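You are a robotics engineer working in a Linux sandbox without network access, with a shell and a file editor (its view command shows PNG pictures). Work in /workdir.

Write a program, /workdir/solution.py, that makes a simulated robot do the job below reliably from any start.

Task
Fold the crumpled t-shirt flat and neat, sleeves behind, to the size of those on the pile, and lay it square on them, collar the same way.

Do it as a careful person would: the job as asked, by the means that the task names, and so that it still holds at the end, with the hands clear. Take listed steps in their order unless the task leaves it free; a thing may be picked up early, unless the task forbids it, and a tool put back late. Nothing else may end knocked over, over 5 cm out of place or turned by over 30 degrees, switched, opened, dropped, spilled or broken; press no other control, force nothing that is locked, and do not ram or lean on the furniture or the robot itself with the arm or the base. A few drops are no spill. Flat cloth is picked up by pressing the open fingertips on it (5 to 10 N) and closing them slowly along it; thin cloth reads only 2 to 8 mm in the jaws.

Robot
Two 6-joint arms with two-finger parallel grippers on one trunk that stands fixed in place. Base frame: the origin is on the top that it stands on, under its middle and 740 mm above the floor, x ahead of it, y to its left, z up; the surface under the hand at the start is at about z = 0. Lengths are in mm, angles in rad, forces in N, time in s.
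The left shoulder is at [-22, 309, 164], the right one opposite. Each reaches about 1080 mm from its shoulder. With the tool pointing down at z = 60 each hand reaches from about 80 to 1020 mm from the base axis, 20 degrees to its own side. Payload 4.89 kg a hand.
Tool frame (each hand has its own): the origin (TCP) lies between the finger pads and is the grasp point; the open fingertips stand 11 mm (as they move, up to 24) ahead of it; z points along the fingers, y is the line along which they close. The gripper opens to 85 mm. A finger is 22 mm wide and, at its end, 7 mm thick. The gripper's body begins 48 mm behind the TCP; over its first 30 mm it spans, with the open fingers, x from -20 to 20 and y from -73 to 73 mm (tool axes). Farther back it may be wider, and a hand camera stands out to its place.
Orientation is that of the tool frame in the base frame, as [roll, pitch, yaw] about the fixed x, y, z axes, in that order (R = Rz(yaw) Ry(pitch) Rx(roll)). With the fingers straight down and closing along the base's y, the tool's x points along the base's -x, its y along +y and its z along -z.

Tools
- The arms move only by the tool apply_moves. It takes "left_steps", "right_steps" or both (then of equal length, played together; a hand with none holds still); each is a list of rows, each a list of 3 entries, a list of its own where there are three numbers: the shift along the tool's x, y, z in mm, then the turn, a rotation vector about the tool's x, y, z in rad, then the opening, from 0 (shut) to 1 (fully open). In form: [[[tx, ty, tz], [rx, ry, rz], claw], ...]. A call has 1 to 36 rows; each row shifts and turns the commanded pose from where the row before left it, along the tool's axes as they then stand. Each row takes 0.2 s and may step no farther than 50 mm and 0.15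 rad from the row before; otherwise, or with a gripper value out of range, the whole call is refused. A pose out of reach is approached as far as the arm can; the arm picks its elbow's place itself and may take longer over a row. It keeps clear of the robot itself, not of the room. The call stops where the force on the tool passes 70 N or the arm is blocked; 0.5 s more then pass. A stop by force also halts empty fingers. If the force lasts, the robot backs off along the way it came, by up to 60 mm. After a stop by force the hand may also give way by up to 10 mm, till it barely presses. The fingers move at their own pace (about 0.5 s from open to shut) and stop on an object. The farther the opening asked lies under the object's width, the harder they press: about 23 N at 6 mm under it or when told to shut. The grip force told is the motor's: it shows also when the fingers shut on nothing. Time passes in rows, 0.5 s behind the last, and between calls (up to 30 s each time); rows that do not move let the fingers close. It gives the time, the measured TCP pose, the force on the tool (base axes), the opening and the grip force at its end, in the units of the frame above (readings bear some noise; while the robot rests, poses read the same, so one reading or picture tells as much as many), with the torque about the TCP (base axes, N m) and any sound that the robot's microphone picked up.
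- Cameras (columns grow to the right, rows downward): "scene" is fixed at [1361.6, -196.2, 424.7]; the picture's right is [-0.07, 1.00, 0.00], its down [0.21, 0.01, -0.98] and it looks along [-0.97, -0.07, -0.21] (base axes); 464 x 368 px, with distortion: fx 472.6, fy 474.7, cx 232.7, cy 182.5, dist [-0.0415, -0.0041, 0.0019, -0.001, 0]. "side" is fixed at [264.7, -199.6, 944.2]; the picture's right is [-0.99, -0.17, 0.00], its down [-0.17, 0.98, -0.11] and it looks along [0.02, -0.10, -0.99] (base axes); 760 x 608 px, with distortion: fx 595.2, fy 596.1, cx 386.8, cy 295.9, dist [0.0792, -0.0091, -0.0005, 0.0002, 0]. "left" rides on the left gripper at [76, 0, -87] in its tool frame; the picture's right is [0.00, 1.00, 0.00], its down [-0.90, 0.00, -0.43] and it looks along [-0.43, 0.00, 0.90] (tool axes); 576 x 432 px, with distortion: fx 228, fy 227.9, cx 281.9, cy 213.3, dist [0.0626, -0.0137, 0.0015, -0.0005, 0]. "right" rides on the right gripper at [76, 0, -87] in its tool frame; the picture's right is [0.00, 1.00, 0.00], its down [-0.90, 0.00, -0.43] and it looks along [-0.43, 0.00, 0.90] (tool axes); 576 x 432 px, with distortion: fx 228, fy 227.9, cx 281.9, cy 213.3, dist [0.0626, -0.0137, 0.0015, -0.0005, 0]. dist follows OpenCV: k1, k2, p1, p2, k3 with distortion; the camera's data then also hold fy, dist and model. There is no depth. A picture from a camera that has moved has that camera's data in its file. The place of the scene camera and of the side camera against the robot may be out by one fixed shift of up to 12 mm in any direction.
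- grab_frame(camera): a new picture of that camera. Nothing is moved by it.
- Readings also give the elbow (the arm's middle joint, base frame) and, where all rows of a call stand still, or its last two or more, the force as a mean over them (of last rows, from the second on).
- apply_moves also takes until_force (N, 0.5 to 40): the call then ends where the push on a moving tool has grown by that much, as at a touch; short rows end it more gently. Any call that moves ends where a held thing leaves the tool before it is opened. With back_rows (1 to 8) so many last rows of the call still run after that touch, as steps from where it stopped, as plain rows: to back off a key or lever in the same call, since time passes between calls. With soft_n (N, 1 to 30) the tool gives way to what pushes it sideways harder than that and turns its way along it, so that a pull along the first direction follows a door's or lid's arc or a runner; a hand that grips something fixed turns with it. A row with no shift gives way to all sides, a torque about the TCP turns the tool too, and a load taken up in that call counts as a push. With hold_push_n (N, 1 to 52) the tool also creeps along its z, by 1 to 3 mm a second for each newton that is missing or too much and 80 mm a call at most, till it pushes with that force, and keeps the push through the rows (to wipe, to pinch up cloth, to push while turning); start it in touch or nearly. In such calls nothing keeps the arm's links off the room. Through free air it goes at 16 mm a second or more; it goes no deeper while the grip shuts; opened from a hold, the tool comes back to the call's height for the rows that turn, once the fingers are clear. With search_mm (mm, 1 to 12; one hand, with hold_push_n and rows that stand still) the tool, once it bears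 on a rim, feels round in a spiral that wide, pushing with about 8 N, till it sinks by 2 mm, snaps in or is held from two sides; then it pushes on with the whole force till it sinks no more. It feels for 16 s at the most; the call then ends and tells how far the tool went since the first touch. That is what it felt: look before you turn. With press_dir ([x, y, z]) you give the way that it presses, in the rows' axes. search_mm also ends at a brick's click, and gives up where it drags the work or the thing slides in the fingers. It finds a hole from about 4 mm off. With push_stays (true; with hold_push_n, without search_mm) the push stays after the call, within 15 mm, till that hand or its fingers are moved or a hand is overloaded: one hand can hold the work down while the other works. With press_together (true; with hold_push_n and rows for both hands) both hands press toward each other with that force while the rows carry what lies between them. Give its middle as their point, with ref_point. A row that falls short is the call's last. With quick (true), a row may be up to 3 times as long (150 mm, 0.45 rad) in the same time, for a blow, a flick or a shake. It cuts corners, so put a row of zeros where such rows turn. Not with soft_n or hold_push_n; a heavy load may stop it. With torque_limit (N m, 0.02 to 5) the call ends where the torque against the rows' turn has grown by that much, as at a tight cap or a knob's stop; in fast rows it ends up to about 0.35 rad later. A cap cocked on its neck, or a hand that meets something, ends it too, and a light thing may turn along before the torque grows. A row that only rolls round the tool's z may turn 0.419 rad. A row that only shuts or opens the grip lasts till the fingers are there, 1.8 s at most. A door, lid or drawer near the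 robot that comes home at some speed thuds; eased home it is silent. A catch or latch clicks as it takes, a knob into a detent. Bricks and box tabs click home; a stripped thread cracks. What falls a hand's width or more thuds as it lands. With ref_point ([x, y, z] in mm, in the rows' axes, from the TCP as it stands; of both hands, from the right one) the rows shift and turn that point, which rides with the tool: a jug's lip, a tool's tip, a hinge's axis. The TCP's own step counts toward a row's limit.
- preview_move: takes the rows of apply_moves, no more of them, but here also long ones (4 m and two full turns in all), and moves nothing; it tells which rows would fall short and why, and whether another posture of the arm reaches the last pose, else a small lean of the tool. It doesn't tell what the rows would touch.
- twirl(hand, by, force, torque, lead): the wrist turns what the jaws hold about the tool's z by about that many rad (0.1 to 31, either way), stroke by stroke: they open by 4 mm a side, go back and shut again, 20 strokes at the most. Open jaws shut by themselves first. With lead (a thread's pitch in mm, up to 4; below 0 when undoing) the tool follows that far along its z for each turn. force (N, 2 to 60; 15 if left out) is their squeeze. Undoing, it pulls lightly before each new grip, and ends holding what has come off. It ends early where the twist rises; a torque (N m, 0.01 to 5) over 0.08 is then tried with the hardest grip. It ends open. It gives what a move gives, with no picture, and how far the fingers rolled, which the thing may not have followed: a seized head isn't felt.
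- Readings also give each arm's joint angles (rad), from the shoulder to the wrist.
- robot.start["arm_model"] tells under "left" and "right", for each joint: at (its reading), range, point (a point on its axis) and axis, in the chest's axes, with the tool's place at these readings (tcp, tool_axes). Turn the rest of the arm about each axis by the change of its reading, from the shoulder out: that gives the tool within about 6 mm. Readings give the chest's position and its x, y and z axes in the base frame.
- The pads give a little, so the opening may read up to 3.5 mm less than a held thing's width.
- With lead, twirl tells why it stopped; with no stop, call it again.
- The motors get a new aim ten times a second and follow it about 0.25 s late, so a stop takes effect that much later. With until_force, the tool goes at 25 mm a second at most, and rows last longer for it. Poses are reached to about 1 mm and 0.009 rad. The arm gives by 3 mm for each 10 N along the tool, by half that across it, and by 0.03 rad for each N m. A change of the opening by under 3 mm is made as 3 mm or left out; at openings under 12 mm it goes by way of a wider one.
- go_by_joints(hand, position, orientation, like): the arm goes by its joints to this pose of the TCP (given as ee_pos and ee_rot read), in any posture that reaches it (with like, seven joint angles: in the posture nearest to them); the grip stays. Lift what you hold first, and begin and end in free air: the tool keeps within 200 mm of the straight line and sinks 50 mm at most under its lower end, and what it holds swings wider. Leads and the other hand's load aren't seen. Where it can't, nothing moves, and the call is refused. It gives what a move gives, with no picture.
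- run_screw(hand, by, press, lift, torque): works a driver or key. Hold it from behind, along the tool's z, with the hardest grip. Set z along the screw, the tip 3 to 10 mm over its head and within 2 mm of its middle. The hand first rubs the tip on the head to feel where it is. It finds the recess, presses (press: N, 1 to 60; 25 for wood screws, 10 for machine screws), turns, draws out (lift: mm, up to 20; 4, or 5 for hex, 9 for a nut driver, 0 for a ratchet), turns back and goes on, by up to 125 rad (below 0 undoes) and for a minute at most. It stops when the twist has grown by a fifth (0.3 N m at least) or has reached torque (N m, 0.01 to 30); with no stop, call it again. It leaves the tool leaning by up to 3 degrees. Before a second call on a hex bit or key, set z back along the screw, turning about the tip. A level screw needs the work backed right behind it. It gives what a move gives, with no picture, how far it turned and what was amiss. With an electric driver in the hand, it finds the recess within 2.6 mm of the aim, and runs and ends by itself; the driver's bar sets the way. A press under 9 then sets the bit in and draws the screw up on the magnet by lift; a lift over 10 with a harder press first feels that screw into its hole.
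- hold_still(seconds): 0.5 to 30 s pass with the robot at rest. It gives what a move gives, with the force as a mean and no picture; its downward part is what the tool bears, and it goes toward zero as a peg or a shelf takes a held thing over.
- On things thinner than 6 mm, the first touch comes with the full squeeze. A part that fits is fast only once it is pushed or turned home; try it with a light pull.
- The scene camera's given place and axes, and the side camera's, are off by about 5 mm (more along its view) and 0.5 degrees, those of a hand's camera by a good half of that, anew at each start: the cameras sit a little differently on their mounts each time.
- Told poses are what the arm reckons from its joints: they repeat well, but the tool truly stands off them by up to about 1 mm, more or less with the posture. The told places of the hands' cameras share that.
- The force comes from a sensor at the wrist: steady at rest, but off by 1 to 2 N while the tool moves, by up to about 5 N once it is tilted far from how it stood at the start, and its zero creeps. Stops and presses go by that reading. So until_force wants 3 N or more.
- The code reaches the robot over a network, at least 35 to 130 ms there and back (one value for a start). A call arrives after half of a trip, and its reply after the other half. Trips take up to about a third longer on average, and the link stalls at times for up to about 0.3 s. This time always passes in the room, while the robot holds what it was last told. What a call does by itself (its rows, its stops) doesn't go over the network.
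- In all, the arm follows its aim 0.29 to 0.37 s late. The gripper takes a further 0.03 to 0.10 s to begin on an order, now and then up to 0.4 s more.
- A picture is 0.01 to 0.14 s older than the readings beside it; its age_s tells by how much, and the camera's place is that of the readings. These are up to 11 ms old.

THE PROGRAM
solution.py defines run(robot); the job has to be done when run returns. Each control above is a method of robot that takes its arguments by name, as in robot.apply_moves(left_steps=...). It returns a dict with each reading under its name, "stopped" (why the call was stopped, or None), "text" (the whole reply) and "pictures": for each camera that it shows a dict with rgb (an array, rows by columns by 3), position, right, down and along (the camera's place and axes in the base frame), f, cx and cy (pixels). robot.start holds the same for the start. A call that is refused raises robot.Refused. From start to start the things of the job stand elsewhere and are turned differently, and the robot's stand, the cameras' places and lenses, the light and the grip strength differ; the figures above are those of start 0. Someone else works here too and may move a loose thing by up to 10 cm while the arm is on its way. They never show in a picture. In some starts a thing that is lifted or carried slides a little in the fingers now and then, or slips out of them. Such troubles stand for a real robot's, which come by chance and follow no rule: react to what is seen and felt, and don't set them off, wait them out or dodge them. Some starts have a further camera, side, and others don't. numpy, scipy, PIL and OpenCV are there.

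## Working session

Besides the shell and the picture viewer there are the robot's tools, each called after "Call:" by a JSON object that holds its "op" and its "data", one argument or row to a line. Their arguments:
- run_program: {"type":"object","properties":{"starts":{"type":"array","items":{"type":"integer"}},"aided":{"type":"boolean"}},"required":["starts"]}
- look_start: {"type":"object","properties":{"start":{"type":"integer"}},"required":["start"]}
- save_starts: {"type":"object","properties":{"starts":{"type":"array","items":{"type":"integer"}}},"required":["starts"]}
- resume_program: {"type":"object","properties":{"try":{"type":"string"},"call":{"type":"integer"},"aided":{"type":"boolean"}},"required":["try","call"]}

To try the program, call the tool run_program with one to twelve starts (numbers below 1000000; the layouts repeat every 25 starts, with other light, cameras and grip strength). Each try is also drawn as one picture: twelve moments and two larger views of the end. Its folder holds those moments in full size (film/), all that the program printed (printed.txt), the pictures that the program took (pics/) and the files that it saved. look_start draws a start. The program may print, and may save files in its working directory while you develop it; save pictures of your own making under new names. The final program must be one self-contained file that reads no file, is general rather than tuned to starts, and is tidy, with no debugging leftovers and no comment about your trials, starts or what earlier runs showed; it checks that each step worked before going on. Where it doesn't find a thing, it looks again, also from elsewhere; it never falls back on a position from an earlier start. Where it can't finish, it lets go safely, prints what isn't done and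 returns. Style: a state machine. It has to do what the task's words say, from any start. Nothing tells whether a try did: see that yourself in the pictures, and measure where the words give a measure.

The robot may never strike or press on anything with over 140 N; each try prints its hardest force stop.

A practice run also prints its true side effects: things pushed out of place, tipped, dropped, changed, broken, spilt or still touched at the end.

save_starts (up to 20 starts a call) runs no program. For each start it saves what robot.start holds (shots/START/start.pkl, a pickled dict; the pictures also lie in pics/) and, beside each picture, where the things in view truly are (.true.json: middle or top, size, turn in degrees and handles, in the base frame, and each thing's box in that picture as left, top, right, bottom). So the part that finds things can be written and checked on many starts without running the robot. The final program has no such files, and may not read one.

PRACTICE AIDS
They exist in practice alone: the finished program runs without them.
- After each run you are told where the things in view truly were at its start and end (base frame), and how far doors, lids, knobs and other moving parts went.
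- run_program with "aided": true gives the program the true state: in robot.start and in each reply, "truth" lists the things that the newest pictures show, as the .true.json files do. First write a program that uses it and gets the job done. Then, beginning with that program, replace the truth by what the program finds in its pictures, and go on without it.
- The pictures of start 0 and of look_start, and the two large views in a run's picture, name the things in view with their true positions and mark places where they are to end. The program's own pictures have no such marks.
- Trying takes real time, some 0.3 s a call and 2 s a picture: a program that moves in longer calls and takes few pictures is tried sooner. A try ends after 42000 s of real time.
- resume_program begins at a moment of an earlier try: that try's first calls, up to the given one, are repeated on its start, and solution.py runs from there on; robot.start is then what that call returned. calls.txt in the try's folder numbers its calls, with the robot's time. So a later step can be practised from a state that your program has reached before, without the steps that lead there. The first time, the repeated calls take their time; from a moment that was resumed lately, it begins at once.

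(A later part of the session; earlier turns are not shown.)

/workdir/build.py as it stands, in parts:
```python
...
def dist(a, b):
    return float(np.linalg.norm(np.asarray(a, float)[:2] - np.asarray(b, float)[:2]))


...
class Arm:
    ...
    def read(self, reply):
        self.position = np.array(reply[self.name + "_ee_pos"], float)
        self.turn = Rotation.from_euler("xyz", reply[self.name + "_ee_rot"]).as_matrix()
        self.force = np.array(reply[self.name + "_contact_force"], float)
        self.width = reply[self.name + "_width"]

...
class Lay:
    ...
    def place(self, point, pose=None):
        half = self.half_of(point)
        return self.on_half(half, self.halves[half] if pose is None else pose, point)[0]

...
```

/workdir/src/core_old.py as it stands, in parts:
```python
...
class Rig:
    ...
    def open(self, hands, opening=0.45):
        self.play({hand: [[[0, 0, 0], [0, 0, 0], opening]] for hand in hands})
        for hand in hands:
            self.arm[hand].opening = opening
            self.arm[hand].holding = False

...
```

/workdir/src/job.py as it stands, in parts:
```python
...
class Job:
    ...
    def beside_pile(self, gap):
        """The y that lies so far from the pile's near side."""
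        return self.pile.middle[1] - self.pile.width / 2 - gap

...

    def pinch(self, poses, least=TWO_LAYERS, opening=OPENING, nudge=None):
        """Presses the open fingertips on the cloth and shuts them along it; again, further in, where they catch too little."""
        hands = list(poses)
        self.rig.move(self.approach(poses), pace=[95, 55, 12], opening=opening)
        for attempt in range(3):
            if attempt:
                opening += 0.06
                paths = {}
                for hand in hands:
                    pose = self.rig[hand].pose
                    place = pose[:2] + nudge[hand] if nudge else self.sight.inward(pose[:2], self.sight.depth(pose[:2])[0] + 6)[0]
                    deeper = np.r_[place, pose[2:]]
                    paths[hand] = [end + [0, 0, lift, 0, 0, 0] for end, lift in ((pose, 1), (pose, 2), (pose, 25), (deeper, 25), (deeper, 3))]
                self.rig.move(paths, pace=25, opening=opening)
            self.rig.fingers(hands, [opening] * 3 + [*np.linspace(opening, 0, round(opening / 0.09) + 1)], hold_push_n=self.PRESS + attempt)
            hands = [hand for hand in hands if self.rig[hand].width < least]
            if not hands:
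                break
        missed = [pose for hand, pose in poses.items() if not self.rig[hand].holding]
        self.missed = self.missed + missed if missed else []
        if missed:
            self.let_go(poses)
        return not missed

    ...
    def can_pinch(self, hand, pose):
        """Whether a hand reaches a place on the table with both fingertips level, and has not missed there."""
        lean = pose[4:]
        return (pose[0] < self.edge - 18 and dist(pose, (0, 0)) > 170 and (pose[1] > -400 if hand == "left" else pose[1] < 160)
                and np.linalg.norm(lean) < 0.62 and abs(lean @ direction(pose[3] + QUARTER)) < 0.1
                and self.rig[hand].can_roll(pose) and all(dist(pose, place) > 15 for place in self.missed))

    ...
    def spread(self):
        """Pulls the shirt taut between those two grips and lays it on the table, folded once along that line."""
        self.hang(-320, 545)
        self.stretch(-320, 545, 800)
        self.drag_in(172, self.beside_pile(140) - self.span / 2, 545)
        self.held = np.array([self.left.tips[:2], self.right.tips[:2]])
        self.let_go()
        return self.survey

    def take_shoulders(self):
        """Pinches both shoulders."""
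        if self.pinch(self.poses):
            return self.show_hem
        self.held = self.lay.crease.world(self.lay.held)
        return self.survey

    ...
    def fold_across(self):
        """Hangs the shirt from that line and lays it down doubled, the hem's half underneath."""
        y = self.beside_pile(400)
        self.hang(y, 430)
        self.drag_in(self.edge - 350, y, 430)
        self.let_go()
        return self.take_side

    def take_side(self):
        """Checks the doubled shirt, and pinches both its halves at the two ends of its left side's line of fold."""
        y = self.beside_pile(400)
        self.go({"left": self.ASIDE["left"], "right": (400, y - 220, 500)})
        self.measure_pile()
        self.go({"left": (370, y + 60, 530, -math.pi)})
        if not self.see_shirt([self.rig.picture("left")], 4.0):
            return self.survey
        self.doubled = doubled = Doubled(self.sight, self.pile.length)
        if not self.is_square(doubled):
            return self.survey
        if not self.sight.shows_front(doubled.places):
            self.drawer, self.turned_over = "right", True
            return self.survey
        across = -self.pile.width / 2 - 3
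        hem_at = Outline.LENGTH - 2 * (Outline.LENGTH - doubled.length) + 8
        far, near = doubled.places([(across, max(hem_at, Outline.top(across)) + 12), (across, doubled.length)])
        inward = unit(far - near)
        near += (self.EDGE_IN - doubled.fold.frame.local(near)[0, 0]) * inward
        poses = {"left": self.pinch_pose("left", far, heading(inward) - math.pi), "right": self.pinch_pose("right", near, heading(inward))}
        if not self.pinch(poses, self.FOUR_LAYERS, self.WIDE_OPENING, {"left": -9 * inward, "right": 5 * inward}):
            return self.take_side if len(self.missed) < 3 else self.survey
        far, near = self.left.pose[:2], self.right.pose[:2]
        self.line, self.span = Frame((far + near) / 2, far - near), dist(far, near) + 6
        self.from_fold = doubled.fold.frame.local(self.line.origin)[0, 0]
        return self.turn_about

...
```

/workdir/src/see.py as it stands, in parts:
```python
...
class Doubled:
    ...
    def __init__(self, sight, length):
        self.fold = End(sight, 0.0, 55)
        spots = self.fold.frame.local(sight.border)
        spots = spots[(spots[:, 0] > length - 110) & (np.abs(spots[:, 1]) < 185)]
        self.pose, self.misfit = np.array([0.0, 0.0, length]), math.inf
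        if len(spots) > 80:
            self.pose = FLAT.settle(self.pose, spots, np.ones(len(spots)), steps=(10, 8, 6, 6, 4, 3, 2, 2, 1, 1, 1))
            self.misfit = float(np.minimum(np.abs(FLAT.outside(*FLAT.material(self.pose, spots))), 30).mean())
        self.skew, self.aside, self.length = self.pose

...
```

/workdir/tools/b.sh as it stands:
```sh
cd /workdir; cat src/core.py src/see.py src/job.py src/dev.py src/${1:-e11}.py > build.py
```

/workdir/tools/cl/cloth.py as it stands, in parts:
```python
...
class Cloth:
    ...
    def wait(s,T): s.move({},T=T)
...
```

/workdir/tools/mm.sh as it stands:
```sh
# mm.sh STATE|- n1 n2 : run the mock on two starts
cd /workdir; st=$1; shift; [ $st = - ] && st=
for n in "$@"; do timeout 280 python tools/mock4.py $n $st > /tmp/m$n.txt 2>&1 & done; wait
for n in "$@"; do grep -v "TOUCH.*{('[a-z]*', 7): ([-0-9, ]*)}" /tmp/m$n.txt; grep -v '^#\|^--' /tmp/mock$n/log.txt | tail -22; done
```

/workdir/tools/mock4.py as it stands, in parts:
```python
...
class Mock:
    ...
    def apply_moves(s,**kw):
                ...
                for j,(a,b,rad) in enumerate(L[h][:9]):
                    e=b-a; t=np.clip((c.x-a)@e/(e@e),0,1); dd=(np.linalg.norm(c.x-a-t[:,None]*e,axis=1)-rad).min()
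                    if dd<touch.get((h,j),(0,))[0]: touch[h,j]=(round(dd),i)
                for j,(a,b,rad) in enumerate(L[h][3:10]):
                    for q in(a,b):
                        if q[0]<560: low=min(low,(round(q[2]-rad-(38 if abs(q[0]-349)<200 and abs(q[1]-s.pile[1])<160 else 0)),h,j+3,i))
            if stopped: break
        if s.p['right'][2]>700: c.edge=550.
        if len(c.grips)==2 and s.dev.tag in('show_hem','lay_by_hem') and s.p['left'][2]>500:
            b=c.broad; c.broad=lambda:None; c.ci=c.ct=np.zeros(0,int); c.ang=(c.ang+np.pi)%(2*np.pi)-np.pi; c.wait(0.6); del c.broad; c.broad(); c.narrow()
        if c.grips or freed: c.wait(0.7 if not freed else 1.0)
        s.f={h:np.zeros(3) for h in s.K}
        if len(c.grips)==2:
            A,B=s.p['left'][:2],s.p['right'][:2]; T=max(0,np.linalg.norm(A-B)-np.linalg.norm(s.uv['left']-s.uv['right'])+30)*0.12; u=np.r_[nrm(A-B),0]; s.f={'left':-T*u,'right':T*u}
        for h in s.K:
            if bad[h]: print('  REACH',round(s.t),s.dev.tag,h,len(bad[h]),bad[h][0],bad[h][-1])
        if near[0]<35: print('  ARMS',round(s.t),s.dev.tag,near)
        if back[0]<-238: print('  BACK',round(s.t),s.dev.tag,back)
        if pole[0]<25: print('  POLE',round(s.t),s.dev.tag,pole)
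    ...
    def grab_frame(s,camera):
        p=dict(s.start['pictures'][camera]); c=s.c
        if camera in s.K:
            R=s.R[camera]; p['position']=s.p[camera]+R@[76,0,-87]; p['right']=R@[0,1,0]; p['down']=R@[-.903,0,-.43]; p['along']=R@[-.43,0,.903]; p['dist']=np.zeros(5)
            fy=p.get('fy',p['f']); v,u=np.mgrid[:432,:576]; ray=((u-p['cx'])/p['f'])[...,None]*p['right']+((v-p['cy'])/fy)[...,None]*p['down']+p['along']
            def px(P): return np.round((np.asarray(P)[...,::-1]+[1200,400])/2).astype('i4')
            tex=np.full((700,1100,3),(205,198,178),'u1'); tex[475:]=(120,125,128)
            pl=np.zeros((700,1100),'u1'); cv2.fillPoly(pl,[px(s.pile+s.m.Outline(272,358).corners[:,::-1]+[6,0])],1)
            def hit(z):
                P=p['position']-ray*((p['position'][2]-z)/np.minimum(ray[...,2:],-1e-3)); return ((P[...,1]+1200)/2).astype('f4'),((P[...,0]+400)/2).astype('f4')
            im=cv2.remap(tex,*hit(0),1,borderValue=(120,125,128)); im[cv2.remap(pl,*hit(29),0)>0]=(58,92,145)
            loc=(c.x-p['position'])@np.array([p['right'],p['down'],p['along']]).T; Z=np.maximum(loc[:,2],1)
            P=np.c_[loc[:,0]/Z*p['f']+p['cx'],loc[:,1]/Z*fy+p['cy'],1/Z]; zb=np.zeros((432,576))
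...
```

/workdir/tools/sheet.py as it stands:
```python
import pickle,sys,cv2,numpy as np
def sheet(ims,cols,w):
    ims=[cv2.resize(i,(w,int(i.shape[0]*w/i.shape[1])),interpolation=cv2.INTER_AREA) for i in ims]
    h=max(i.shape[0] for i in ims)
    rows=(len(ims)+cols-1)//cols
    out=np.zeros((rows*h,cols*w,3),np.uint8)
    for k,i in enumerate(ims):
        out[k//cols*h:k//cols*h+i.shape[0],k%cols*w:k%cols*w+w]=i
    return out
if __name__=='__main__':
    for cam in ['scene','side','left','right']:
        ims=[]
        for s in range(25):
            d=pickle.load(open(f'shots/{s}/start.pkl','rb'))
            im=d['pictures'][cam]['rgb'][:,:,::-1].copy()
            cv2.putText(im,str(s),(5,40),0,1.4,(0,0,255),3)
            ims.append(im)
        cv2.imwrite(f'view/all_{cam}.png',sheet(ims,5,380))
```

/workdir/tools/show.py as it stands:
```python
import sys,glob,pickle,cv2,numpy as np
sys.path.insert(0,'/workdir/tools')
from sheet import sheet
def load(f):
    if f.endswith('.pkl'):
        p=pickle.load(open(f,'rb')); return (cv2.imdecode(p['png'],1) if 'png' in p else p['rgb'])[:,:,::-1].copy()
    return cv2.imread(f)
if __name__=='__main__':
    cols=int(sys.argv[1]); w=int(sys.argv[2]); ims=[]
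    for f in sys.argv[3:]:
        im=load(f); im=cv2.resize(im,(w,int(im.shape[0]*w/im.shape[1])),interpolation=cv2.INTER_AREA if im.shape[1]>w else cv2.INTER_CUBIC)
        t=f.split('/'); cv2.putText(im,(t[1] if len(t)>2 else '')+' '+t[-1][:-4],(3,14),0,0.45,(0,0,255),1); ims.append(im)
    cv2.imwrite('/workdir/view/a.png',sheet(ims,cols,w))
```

```bash
cd /workdir; python - <<'E'
import cv2,numpy as np
def tiles(n): a=cv2.imread(f'/tmp/mock{n}/film.png'); return [a[i:i+330,j:j+330] for i in range(0,a.shape[0],330) for j in range(0,1980,330)]
T=[tiles(n) for n in range(4)]
rows=[T[0][5:9]+T[3][7:9],[T[1][k] for k in(8,9,11,14,15,16)],[T[2][k] for k in(8,9,11,14,15,16)]]
cv2.imwrite('view/a.png',np.vstack([np.hstack(r) for r in rows]))
E
```

```text
(no output)
```

View /workdir/view/a.png

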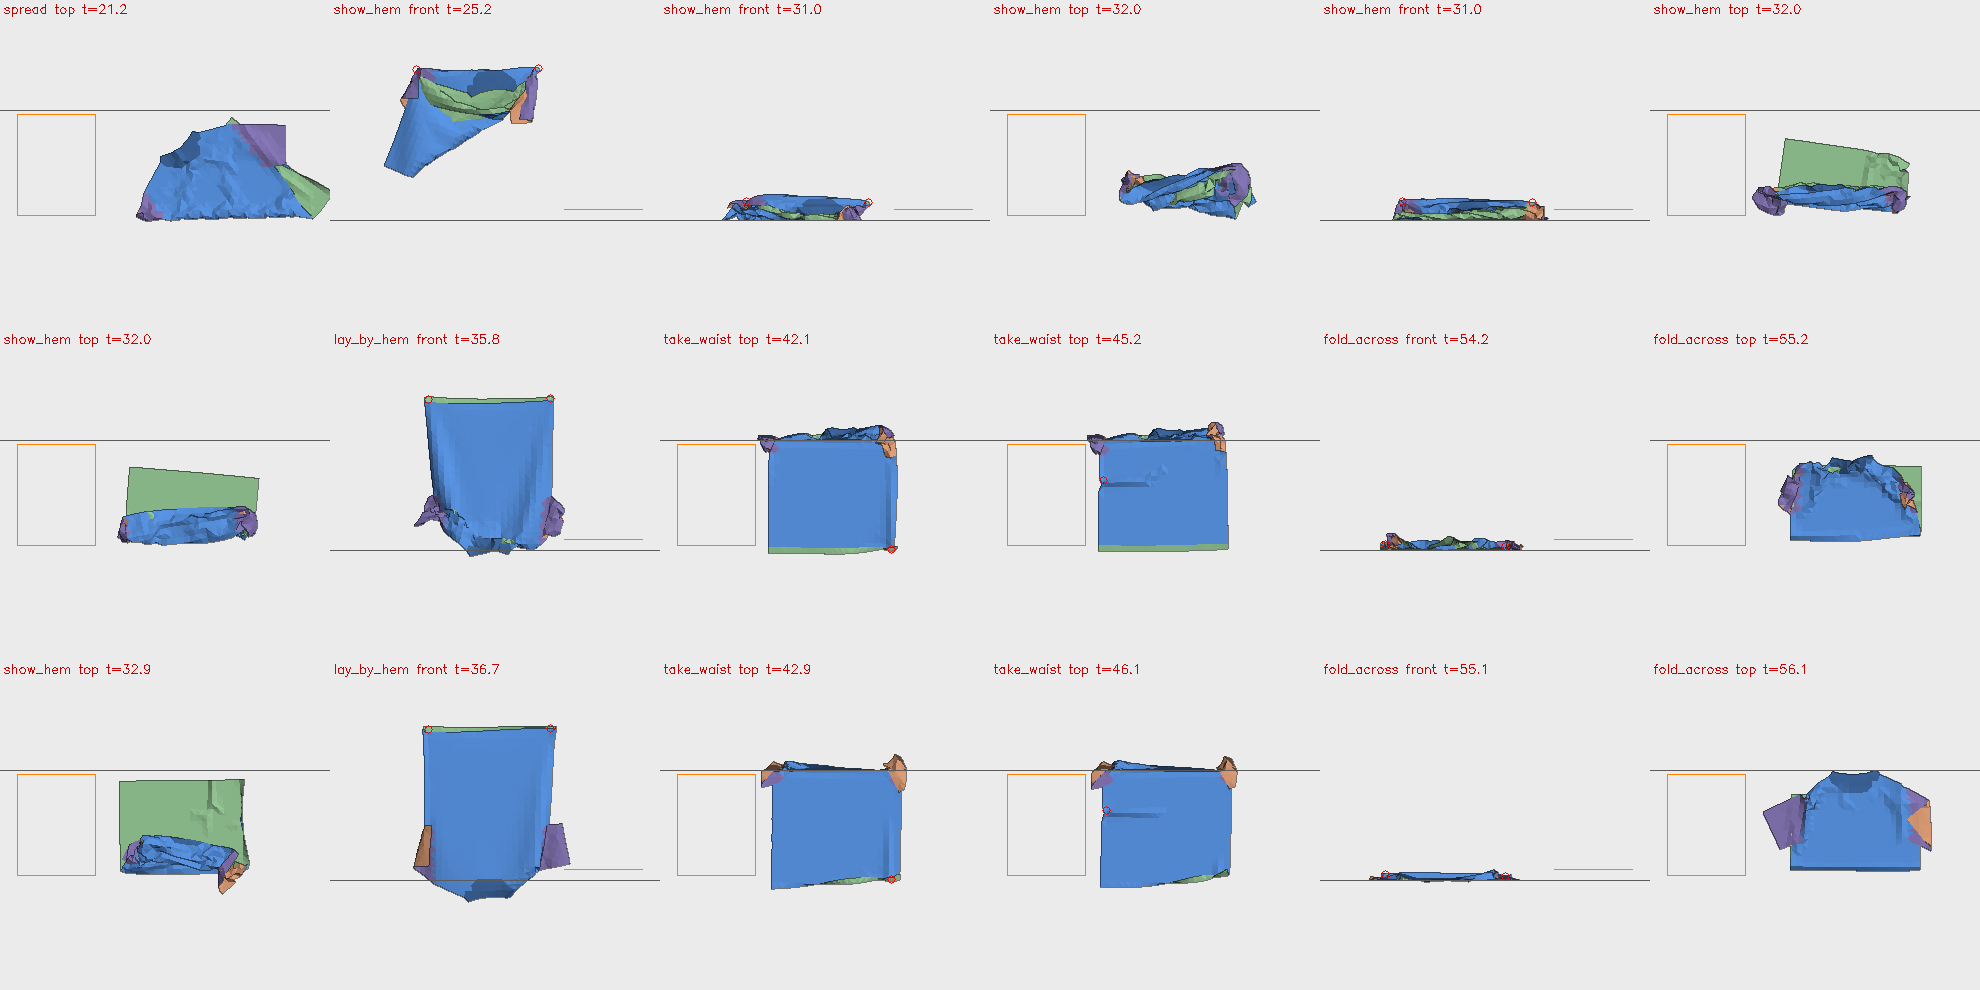

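```bash
cd /workdir; python tools/show.py 2 900 /tmp/mock2/v06.jpg /tmp/mock3/v04.jpg /tmp/mock2/p*take_side_left.pkl
```

```text
(no output)
```

View /workdir/view/a.png

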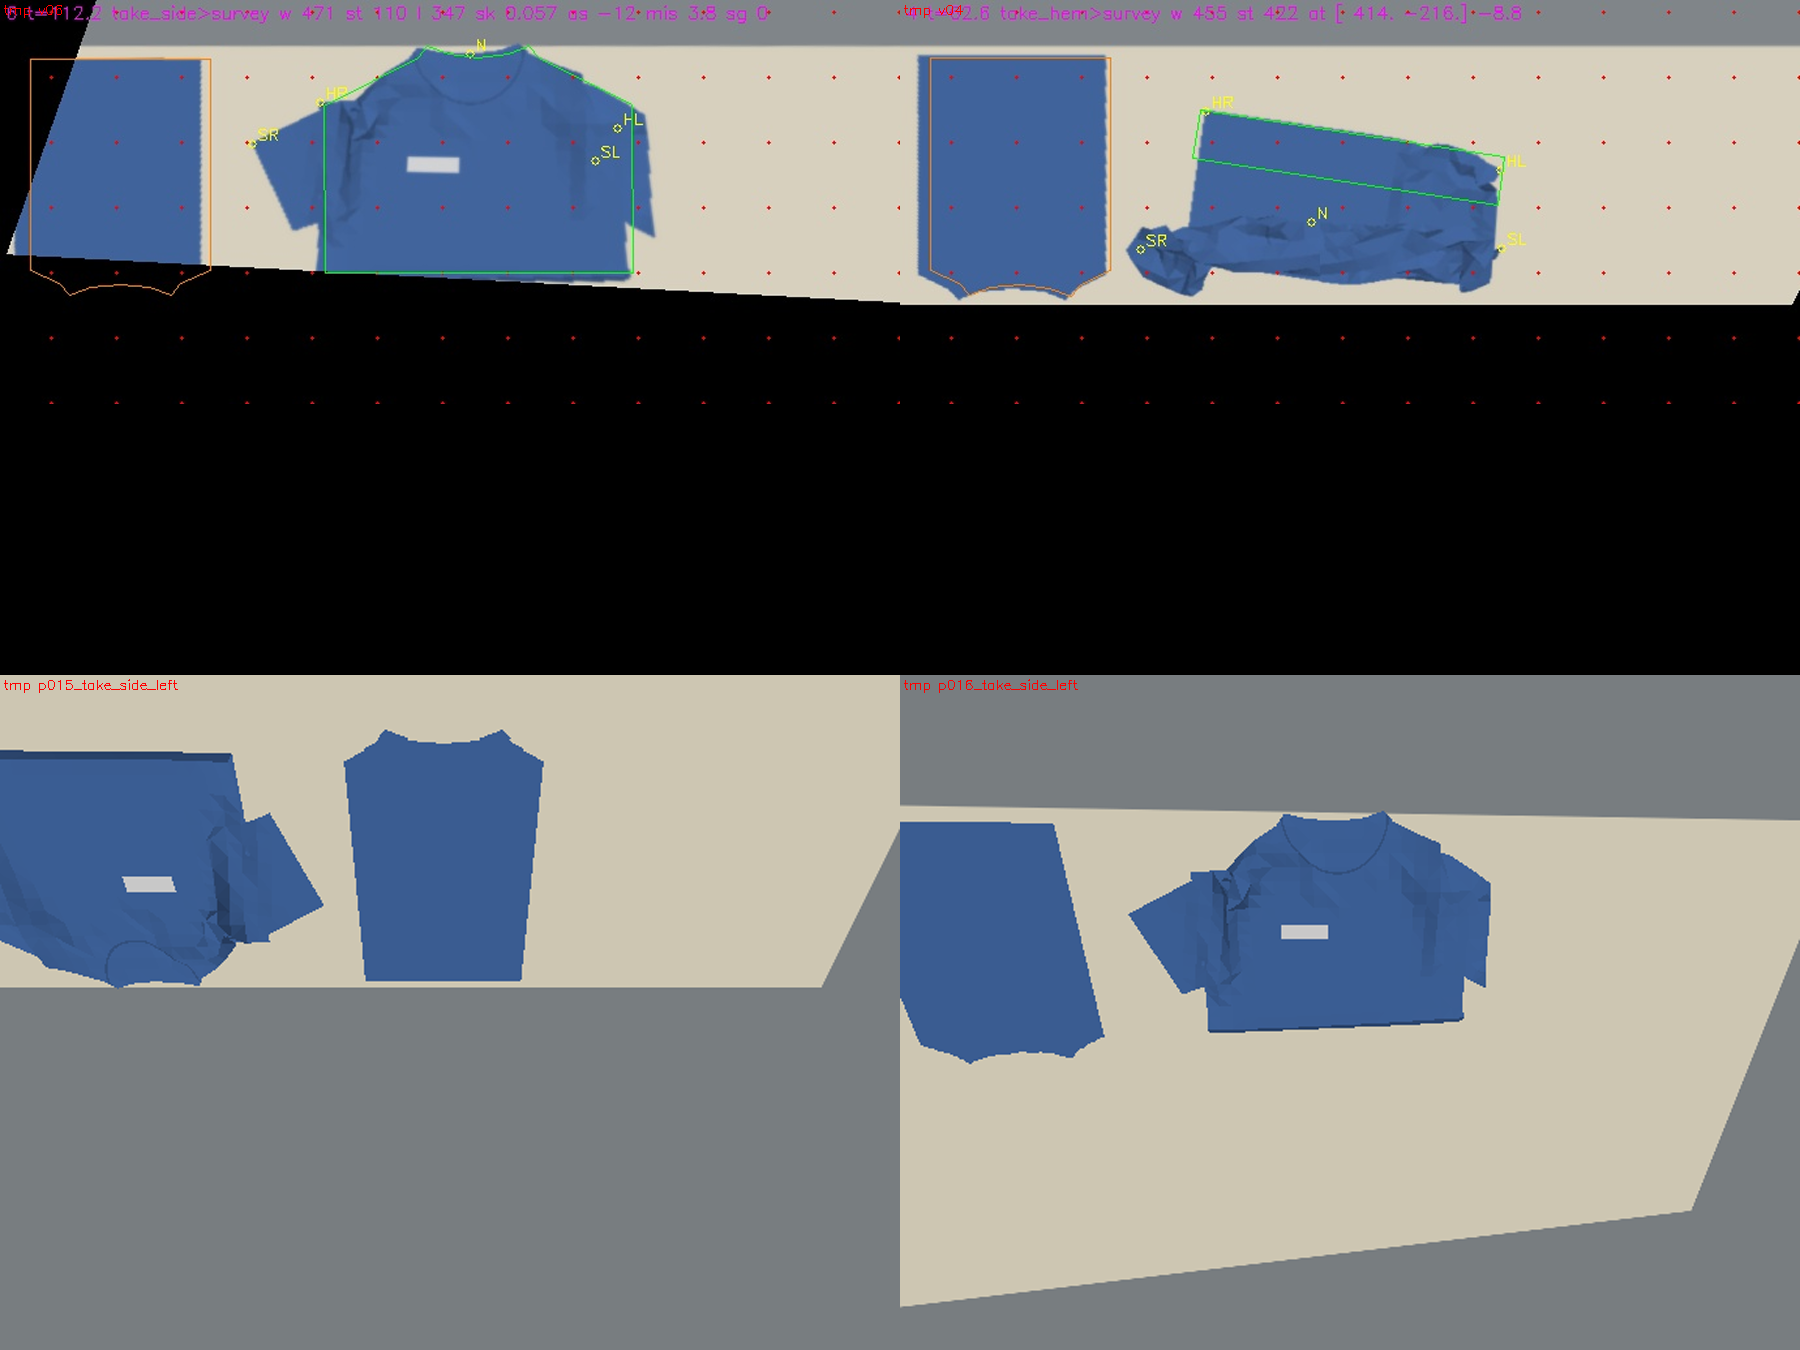

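```bash
cd /workdir; python - <<'E'
s=open('tools/mock4.py').read()
a=s.index("        if len(c.grips)==2 and s.dev.tag in('show_hem'"); b=s.index("        if c.grips or freed: c.wait(")
s=s[:a]+s[b:]
s=s.replace("        p=dict(s.start['pictures'][camera]); c=s.c\n","""        p=dict(s.start['pictures'][camera]); c=s.c
        if os.environ.get('CLEAN') and s.dev.tag=='take_hem' and camera=='left':
            k=s.k; s.c=n=Cloth(Lg=(14,11,17,14)[k],mu=(.7,.7,.7,.45)[k],mut=(.5,.5,.5,.45)[k],seed=k); n.boxes,n.film,n.t=c.boxes,c.film,c.t; c=n; c.place((450-660,-170),0.,False)
""")
open('tools/mock4.py','w').write(s)
s=open('src/job.py').read()
s=s.replace("(370, y + 60, 530, -math.pi)","(320, y + 80, 490, -math.pi)")
s=s.replace("def pinch(self, poses, least=TWO_LAYERS, opening=OPENING, nudge=None):","def pinch(self, poses, least=TWO_LAYERS, opening=OPENING, nudge=None, most=math.inf):")
s=s.replace("if not self.rig[hand].holding]\n        self.missed","if not self.rig[hand].holding or self.rig[hand].width > most]\n        self.missed")
s=s.replace("all(dist(pose, place) > 15 for place in self.missed)","all(dist(pose, place) > 35 for place in self.missed)")
s=s.replace("""        \"\"\"Pinches both shoulders.\"\"\"
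        if self.pinch(self.poses):""","""        \"\"\"Pinches both shoulders, and nothing that lies under them.\"\"\"
        if self.pinch(self.poses, most=math.inf if self.missed else self.FOUR_LAYERS):""")
s=s.replace("self.beside_pile(140) - self.span / 2","self.beside_pile(180) - self.span / 2")
open('src/job.py','w').write(s)
E
sh tools/b.sh; export CLEAN=1; sh tools/mm.sh take_hem 0 1 | grep -v '^>';  sh tools/mm.sh take_hem 2 3 | grep -v '^>'; python - <<'E'
import cv2,numpy as np
def tiles(n):
    a=cv2.imread(f'/tmp/mock{n}/film.png'); return [t for t in (a[i:i+330,j:j+330] for i in range(0,a.shape[0],330) for j in range(0,1980,330)) if t.any()]
cv2.imwrite('/workdir/view/a.png',np.vstack([np.hstack([tiles(n)[k] for k in(7,-6,-4,-3,-2,-1)]) for n in range(4)]))
E
```

```text
  TOUCH 66 take_hem {('right', 0): (-68, 0)}
  pinch 70 take_hem left [429.  45.] [[-215.0, 639.0]]
  pinch 70 take_hem right [ 429. -385.] [[215.0, 639.0]]
  TOUCH 70 take_hem {('right', 0): (-68, 0)}
  TOUCH 72 lay_by_hem {('right', 0): (-75, 3)}
  pinch 88 take_waist left [404.  87.] [[-215.0, 373.0]]
  pinch 96 take_waist right [ 404. -341.] [[215.0, 362.0], [215.0, 394.0]]
start 0 sim time 115 real 36
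Tue Dec 29 20:16:27 2026
layout 0
   1 t=69.6 take_hem>lay_by_hem w 468 st 480 at [ 450. -170.] 0.0
   2 t=96.2 take_waist>fold_across sides [ 240. -226.] depths [21. 21.]
   fold [ 182. -247.] -0.7
   3 t=111.4 take_side>survey w 474 st 484 l 363 sk 0.000 as 0 mis inf sg 0
   pile [[347. 294.]] -0.0 277 363 top 38.0 edge 550.0
   4 t=114.6 survey>draw_out
END Enough()
Tue Dec 29 20:17:03 2026
  TOUCH 65 take_hem {('right', 0): (-68, 0)}
  pinch 69 take_hem left [429.  45.] [[-215.0, 639.0]]
  pinch 69 take_hem right [ 429. -385.] [[215.0, 639.0]]
  TOUCH 69 take_hem {('right', 0): (-68, 0)}
  TOUCH 72 lay_by_hem {('right', 0): (-75, 3)}
  pinch 87 take_waist left [404.  89.] [[-215.0, 373.0]]
  pinch 96 take_waist right [ 404. -339.] [[215.0, 383.0]]
start 1 sim time 114 real 36
Tue Dec 29 20:16:27 2026
layout 1
   1 t=69.0 take_hem>lay_by_hem w 468 st 480 at [ 450. -170.] -0.0
   2 t=95.6 take_waist>fold_across sides [ 238. -228.] depths [21. 21.]
   fold [ 182. -245.] -1.2
   3 t=110.8 take_side>survey w 472 st 484 l 363 sk 0.000 as 0 mis inf sg 0
   pile [[347. 294.]] 0.0 277 363 top 38.0 edge 550.0
   4 t=114.0 survey>draw_out
END Enough()
Tue Dec 29 20:17:03 2026
  TOUCH 67 take_hem {('right', 0): (-68, 9)}
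  pinch 70 take_hem left [429.  45.] [[-215.0, 639.0]]
  pinch 70 take_hem right [ 429. -385.] [[215.0, 639.0]]
  TOUCH 70 take_hem {('right', 0): (-68, 8)}
  TOUCH 73 lay_by_hem {('right', 0): (-75, 3)}
  pinch 89 take_waist left [404.  87.] [[-215.0, 373.0]]
  pinch 97 take_waist right [ 404. -341.] [[215.0, 373.0]]
start 2 sim time 115 real 32
Tue Dec 29 20:17:04 2026
layout 2
   1 t=70.4 take_hem>lay_by_hem w 468 st 480 at [ 450. -170.] 0.0
   2 t=97.0 take_waist>fold_across sides [ 240. -226.] depths [21. 21.]
   fold [ 190. -244.] -1.9
   3 t=112.2 take_side>survey w 471 st 484 l 363 sk 0.000 as 0 mis inf sg 0
   pile [[347. 294.]] 0.0 277 363 top 38.0 edge 550.0
   4 t=115.4 survey>draw_out
END Enough()
Tue Dec 29 20:17:36 2026
  TOUCH 65 take_hem {('right', 0): (-68, 9)}
  pinch 69 take_hem left [429.  45.] [[-215.0, 639.0]]
  pinch 69 take_hem right [ 429. -385.] [[215.0, 639.0]]
  TOUCH 69 take_hem {('right', 0): (-68, 8)}
  TOUCH 72 lay_by_hem {('right', 0): (-72, 2)}
  pinch 87 take_waist left [404.  87.] [[-215.0, 373.0]]
  pinch 96 take_waist right [ 404. -341.] [[215.0, 373.0]]
start 3 sim time 114 real 33
Tue Dec 29 20:17:04 2026
layout 3
   1 t=69.0 take_hem>lay_by_hem w 468 st 480 at [ 450. -170.] 0.0
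   2 t=95.6 take_waist>fold_across sides [ 240. -226.] depths [21. 21.]
   fold [ 190. -242.] -2.5
   3 t=110.8 take_side>survey w 470 st 484 l 363 sk 0.000 as 0 mis inf sg 0
   pile [[347. 294.]] 0.0 277 363 top 38.0 edge 550.0
   4 t=114.0 survey>draw_out
END Enough()
Tue Dec 29 20:17:37 2026
```

```bash
cd /workdir; python tools/show.py 2 800 /tmp/mock2/v03.jpg /tmp/mock3/v03.jpg; grep -A3 'take_side n' /tmp/mock2/log.txt | tail -5
```

```text
#25 pic 7 left take_side ([[469, -17, 2], [453, -487, 2], [417, -547, 2], [375, -49, 10], [543, -245, -3]], 0)
#26 [   31] t=112.2 take_side n=12  L[320 -165 490] w35.7 F[0.0 0.0 0.0] R[400 -465 500] w35.7 F[0.0 0.0 0.0] 
#27 pic 8 left take_side ([[469, -17, 2], [453, -487, 2], [417, -547, 2], [375, -49, 10], [543, -245, -3]], 0)
   fold [ 190. -244.] -1.9
   3 t=112.2 take_side>survey w 471 st 484 l 363 sk 0.000 as 0 mis inf sg 0
```

View /workdir/view/a.png

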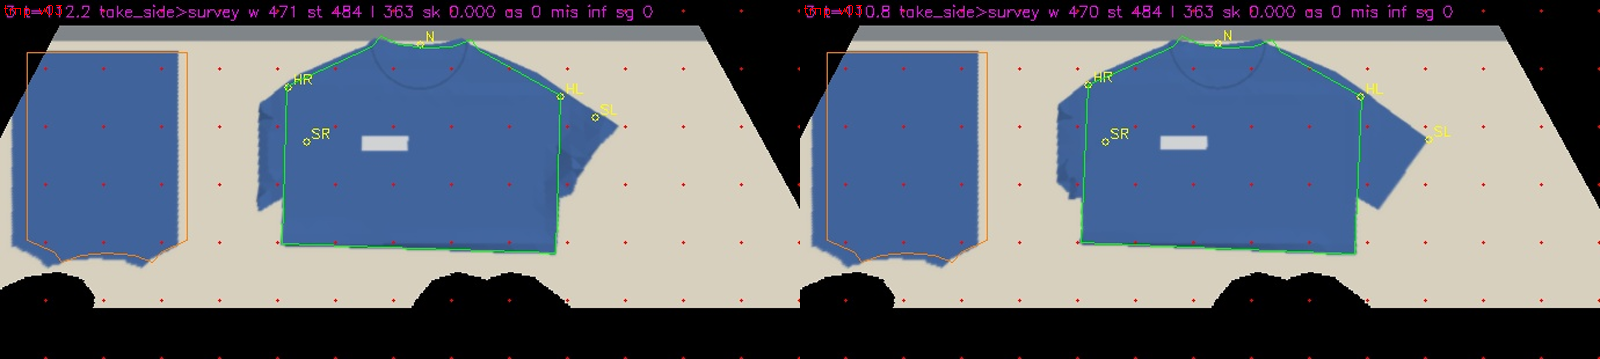

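```bash
cd /workdir; sed -i 's/self.drag_in(self.edge - 350, y, 430)/self.drag_in(self.edge - 372, y, 430)/; s/(320, y + 80, 490, -math.pi)/(315, y + 80, 490, -math.pi)/' src/job.py; sed -i 's/if len(spots) > 80:/if len(spots) > 50:/' src/see.py
cat > /tmp/ends.py <<'E'
import cv2,numpy as np,sys
def tiles(n):
    a=cv2.imread(f'/tmp/mock{n}/film.png'); return [t for t in (a[i:i+330,j:j+330] for i in range(0,a.shape[0],330) for j in range(0,1980,330)) if t.any()]
cv2.imwrite('/workdir/view/a.png',np.vstack([np.hstack([tiles(n)[k] for k in(2,-6,-4,-3,-2,-1)]) for n in range(4)]))
E
sh tools/b.sh; sh tools/mm.sh fold_across 0 1 | grep -v '^>';  sh tools/mm.sh fold_across 2 3 | grep -v '^>'; python /tmp/ends.py
```

```text
  ARMS 115 take_side (33, 2, [398.0, -113.0, 336.0], [345.0, -284.0, 341.0], (33, 9, 9), [[3.14, -0.0, -0.0], [-0.0, -0.0, 0.0]])
  pinch 119 take_side left [ 420. -103.] [[-150.0, 128.0], [-150.0, 639.0]]
  pinch 119 take_side right [ 183. -103.] [[-150.0, 362.0], [-150.0, 405.0]]
  ARMS 126 turn_about (-57, 14, [409.0, -97.0, 602.0], [201.0, -183.0, 609.0], (-57, 7, 7), [[-2.75, 0.68, 0.28], [0.39, -0.0, 0.0]])
start 0 sim time 140 real 59
Tue Dec 29 20:18:35 2026
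layout 0
   fold [ 159. -246.] -0.9
   1 t=119.0 take_side>turn_about w 474 st 474 l 380 sk 0.014 as 2 mis 0.5 sg [  12. 2044.]
   pile [[347. 294.]] -0.0 277 363 top 38.0 edge 550.0
FINAL {'centre': [309.0, -197.0, 16.0], 'lies_open': 0, 'own_corners': [[266.0, 240.0, 48.0], [290.0, 297.0, 44.0], [356.0, 202.0, 40.0], [342.0, 356.0, 48.0]], 'neck': [181.0, 302.0, 40.0], 'box': [[168.0, 147.0, 19.0], [549.0, 431.0, 90.0]]}
Tue Dec 29 20:19:35 2026
  ARMS 114 take_side (33, 2, [399.0, -113.0, 336.0], [346.0, -284.0, 341.0], (33, 9, 9), [[3.14, 0.0, 0.0], [-0.0, -0.0, 0.0]])
  pinch 118 take_side left [ 422. -105.] [[-161.0, 128.0], [-129.0, 128.0], [-161.0, 639.0], [-129.0, 639.0]]
  pinch 118 take_side right [ 184. -104.] [[-150.0, 362.0], [-150.0, 405.0]]
  ARMS 125 turn_about (-45, 14, [412.0, -98.0, 603.0], [201.0, -184.0, 609.0], (-45, 7, 7), [[-2.75, 0.64, 0.24], [0.39, -0.0, 0.0]])
start 1 sim time 139 real 60
Tue Dec 29 20:18:35 2026
layout 1
   fold [ 160. -246.] -1.2
   1 t=118.4 take_side>turn_about w 470 st 472 l 379 sk 0.014 as 1 mis 0.5 sg [  12. 1912.]
   pile [[347. 294.]] 0.0 277 363 top 38.0 edge 550.0
FINAL {'centre': [304.0, -154.0, 16.0], 'lies_open': 0, 'own_corners': [[270.0, 245.0, 53.0], [311.0, 269.0, 44.0], [358.0, 203.0, 40.0], [338.0, 350.0, 49.0]], 'neck': [231.0, 309.0, 40.0], 'box': [[210.0, 146.0, 14.0], [553.0, 432.0, 97.0]]}
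Tue Dec 29 20:19:35 2026
  pinch 120 take_side left [ 440. -103.] [[-150.0, 106.0], [-161.0, 660.0], [-129.0, 660.0]]
  pinch 120 take_side right [ 193. -103.] [[-150.0, 341.0], [-150.0, 405.0]]
  ARMS 127 turn_about (-48, 14, [426.0, -96.0, 602.0], [209.0, -185.0, 609.0], (-48, 7, 7), [[-2.75, 0.68, 0.28], [0.39, -0.0, 0.0]])
start 2 sim time 141 real 53
Tue Dec 29 20:19:37 2026
layout 2
   fold [ 167. -245.] -2.1
   1 t=119.8 take_side>turn_about w 475 st 484 l 368 sk 0.036 as 0 mis 0.6 sg [  12. 2068.]
   pile [[347. 294.]] 0.0 277 363 top 38.0 edge 550.0
FINAL {'centre': [289.0, -202.0, 16.0], 'lies_open': 0, 'own_corners': [[260.0, 230.0, 40.0], [293.0, 297.0, 44.0], [359.0, 208.0, 40.0], [347.0, 351.0, 48.0]], 'neck': [186.0, 296.0, 40.0], 'box': [[169.0, 147.0, 15.0], [551.0, 426.0, 77.0]]}
Tue Dec 29 20:20:30 2026
  pinch 118 take_side left [ 438. -101.] [[-139.0, 106.0], [-172.0, 106.0], [-154.0, 651.0]]
  pinch 118 take_side right [ 195. -102.] [[-150.0, 351.0], [-150.0, 405.0]]
  ARMS 125 turn_about (-50, 14, [425.0, -94.0, 602.0], [210.0, -184.0, 609.0], (-50, 7, 7), [[-2.75, 0.68, 0.28], [0.4, -0.0, -0.0]])
start 3 sim time 139 real 53
Tue Dec 29 20:19:37 2026
layout 3
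   fold [ 168. -242.] -2.4
   1 t=118.4 take_side>turn_about w 471 st 486 l 369 sk 0.046 as -2 mis 0.5 sg [  12. 2092.]
   pile [[347. 294.]] 0.0 277 363 top 38.0 edge 550.0
FINAL {'centre': [281.0, -151.0, 16.0], 'lies_open': 0, 'own_corners': [[269.0, 243.0, 44.0], [301.0, 312.0, 44.0], [375.0, 234.0, 40.0], [351.0, 354.0, 48.0]], 'neck': [190.0, 296.0, 40.0], 'box': [[170.0, 142.0, 7.0], [557.0, 436.0, 75.0]]}
Tue Dec 29 20:20:30 2026
```

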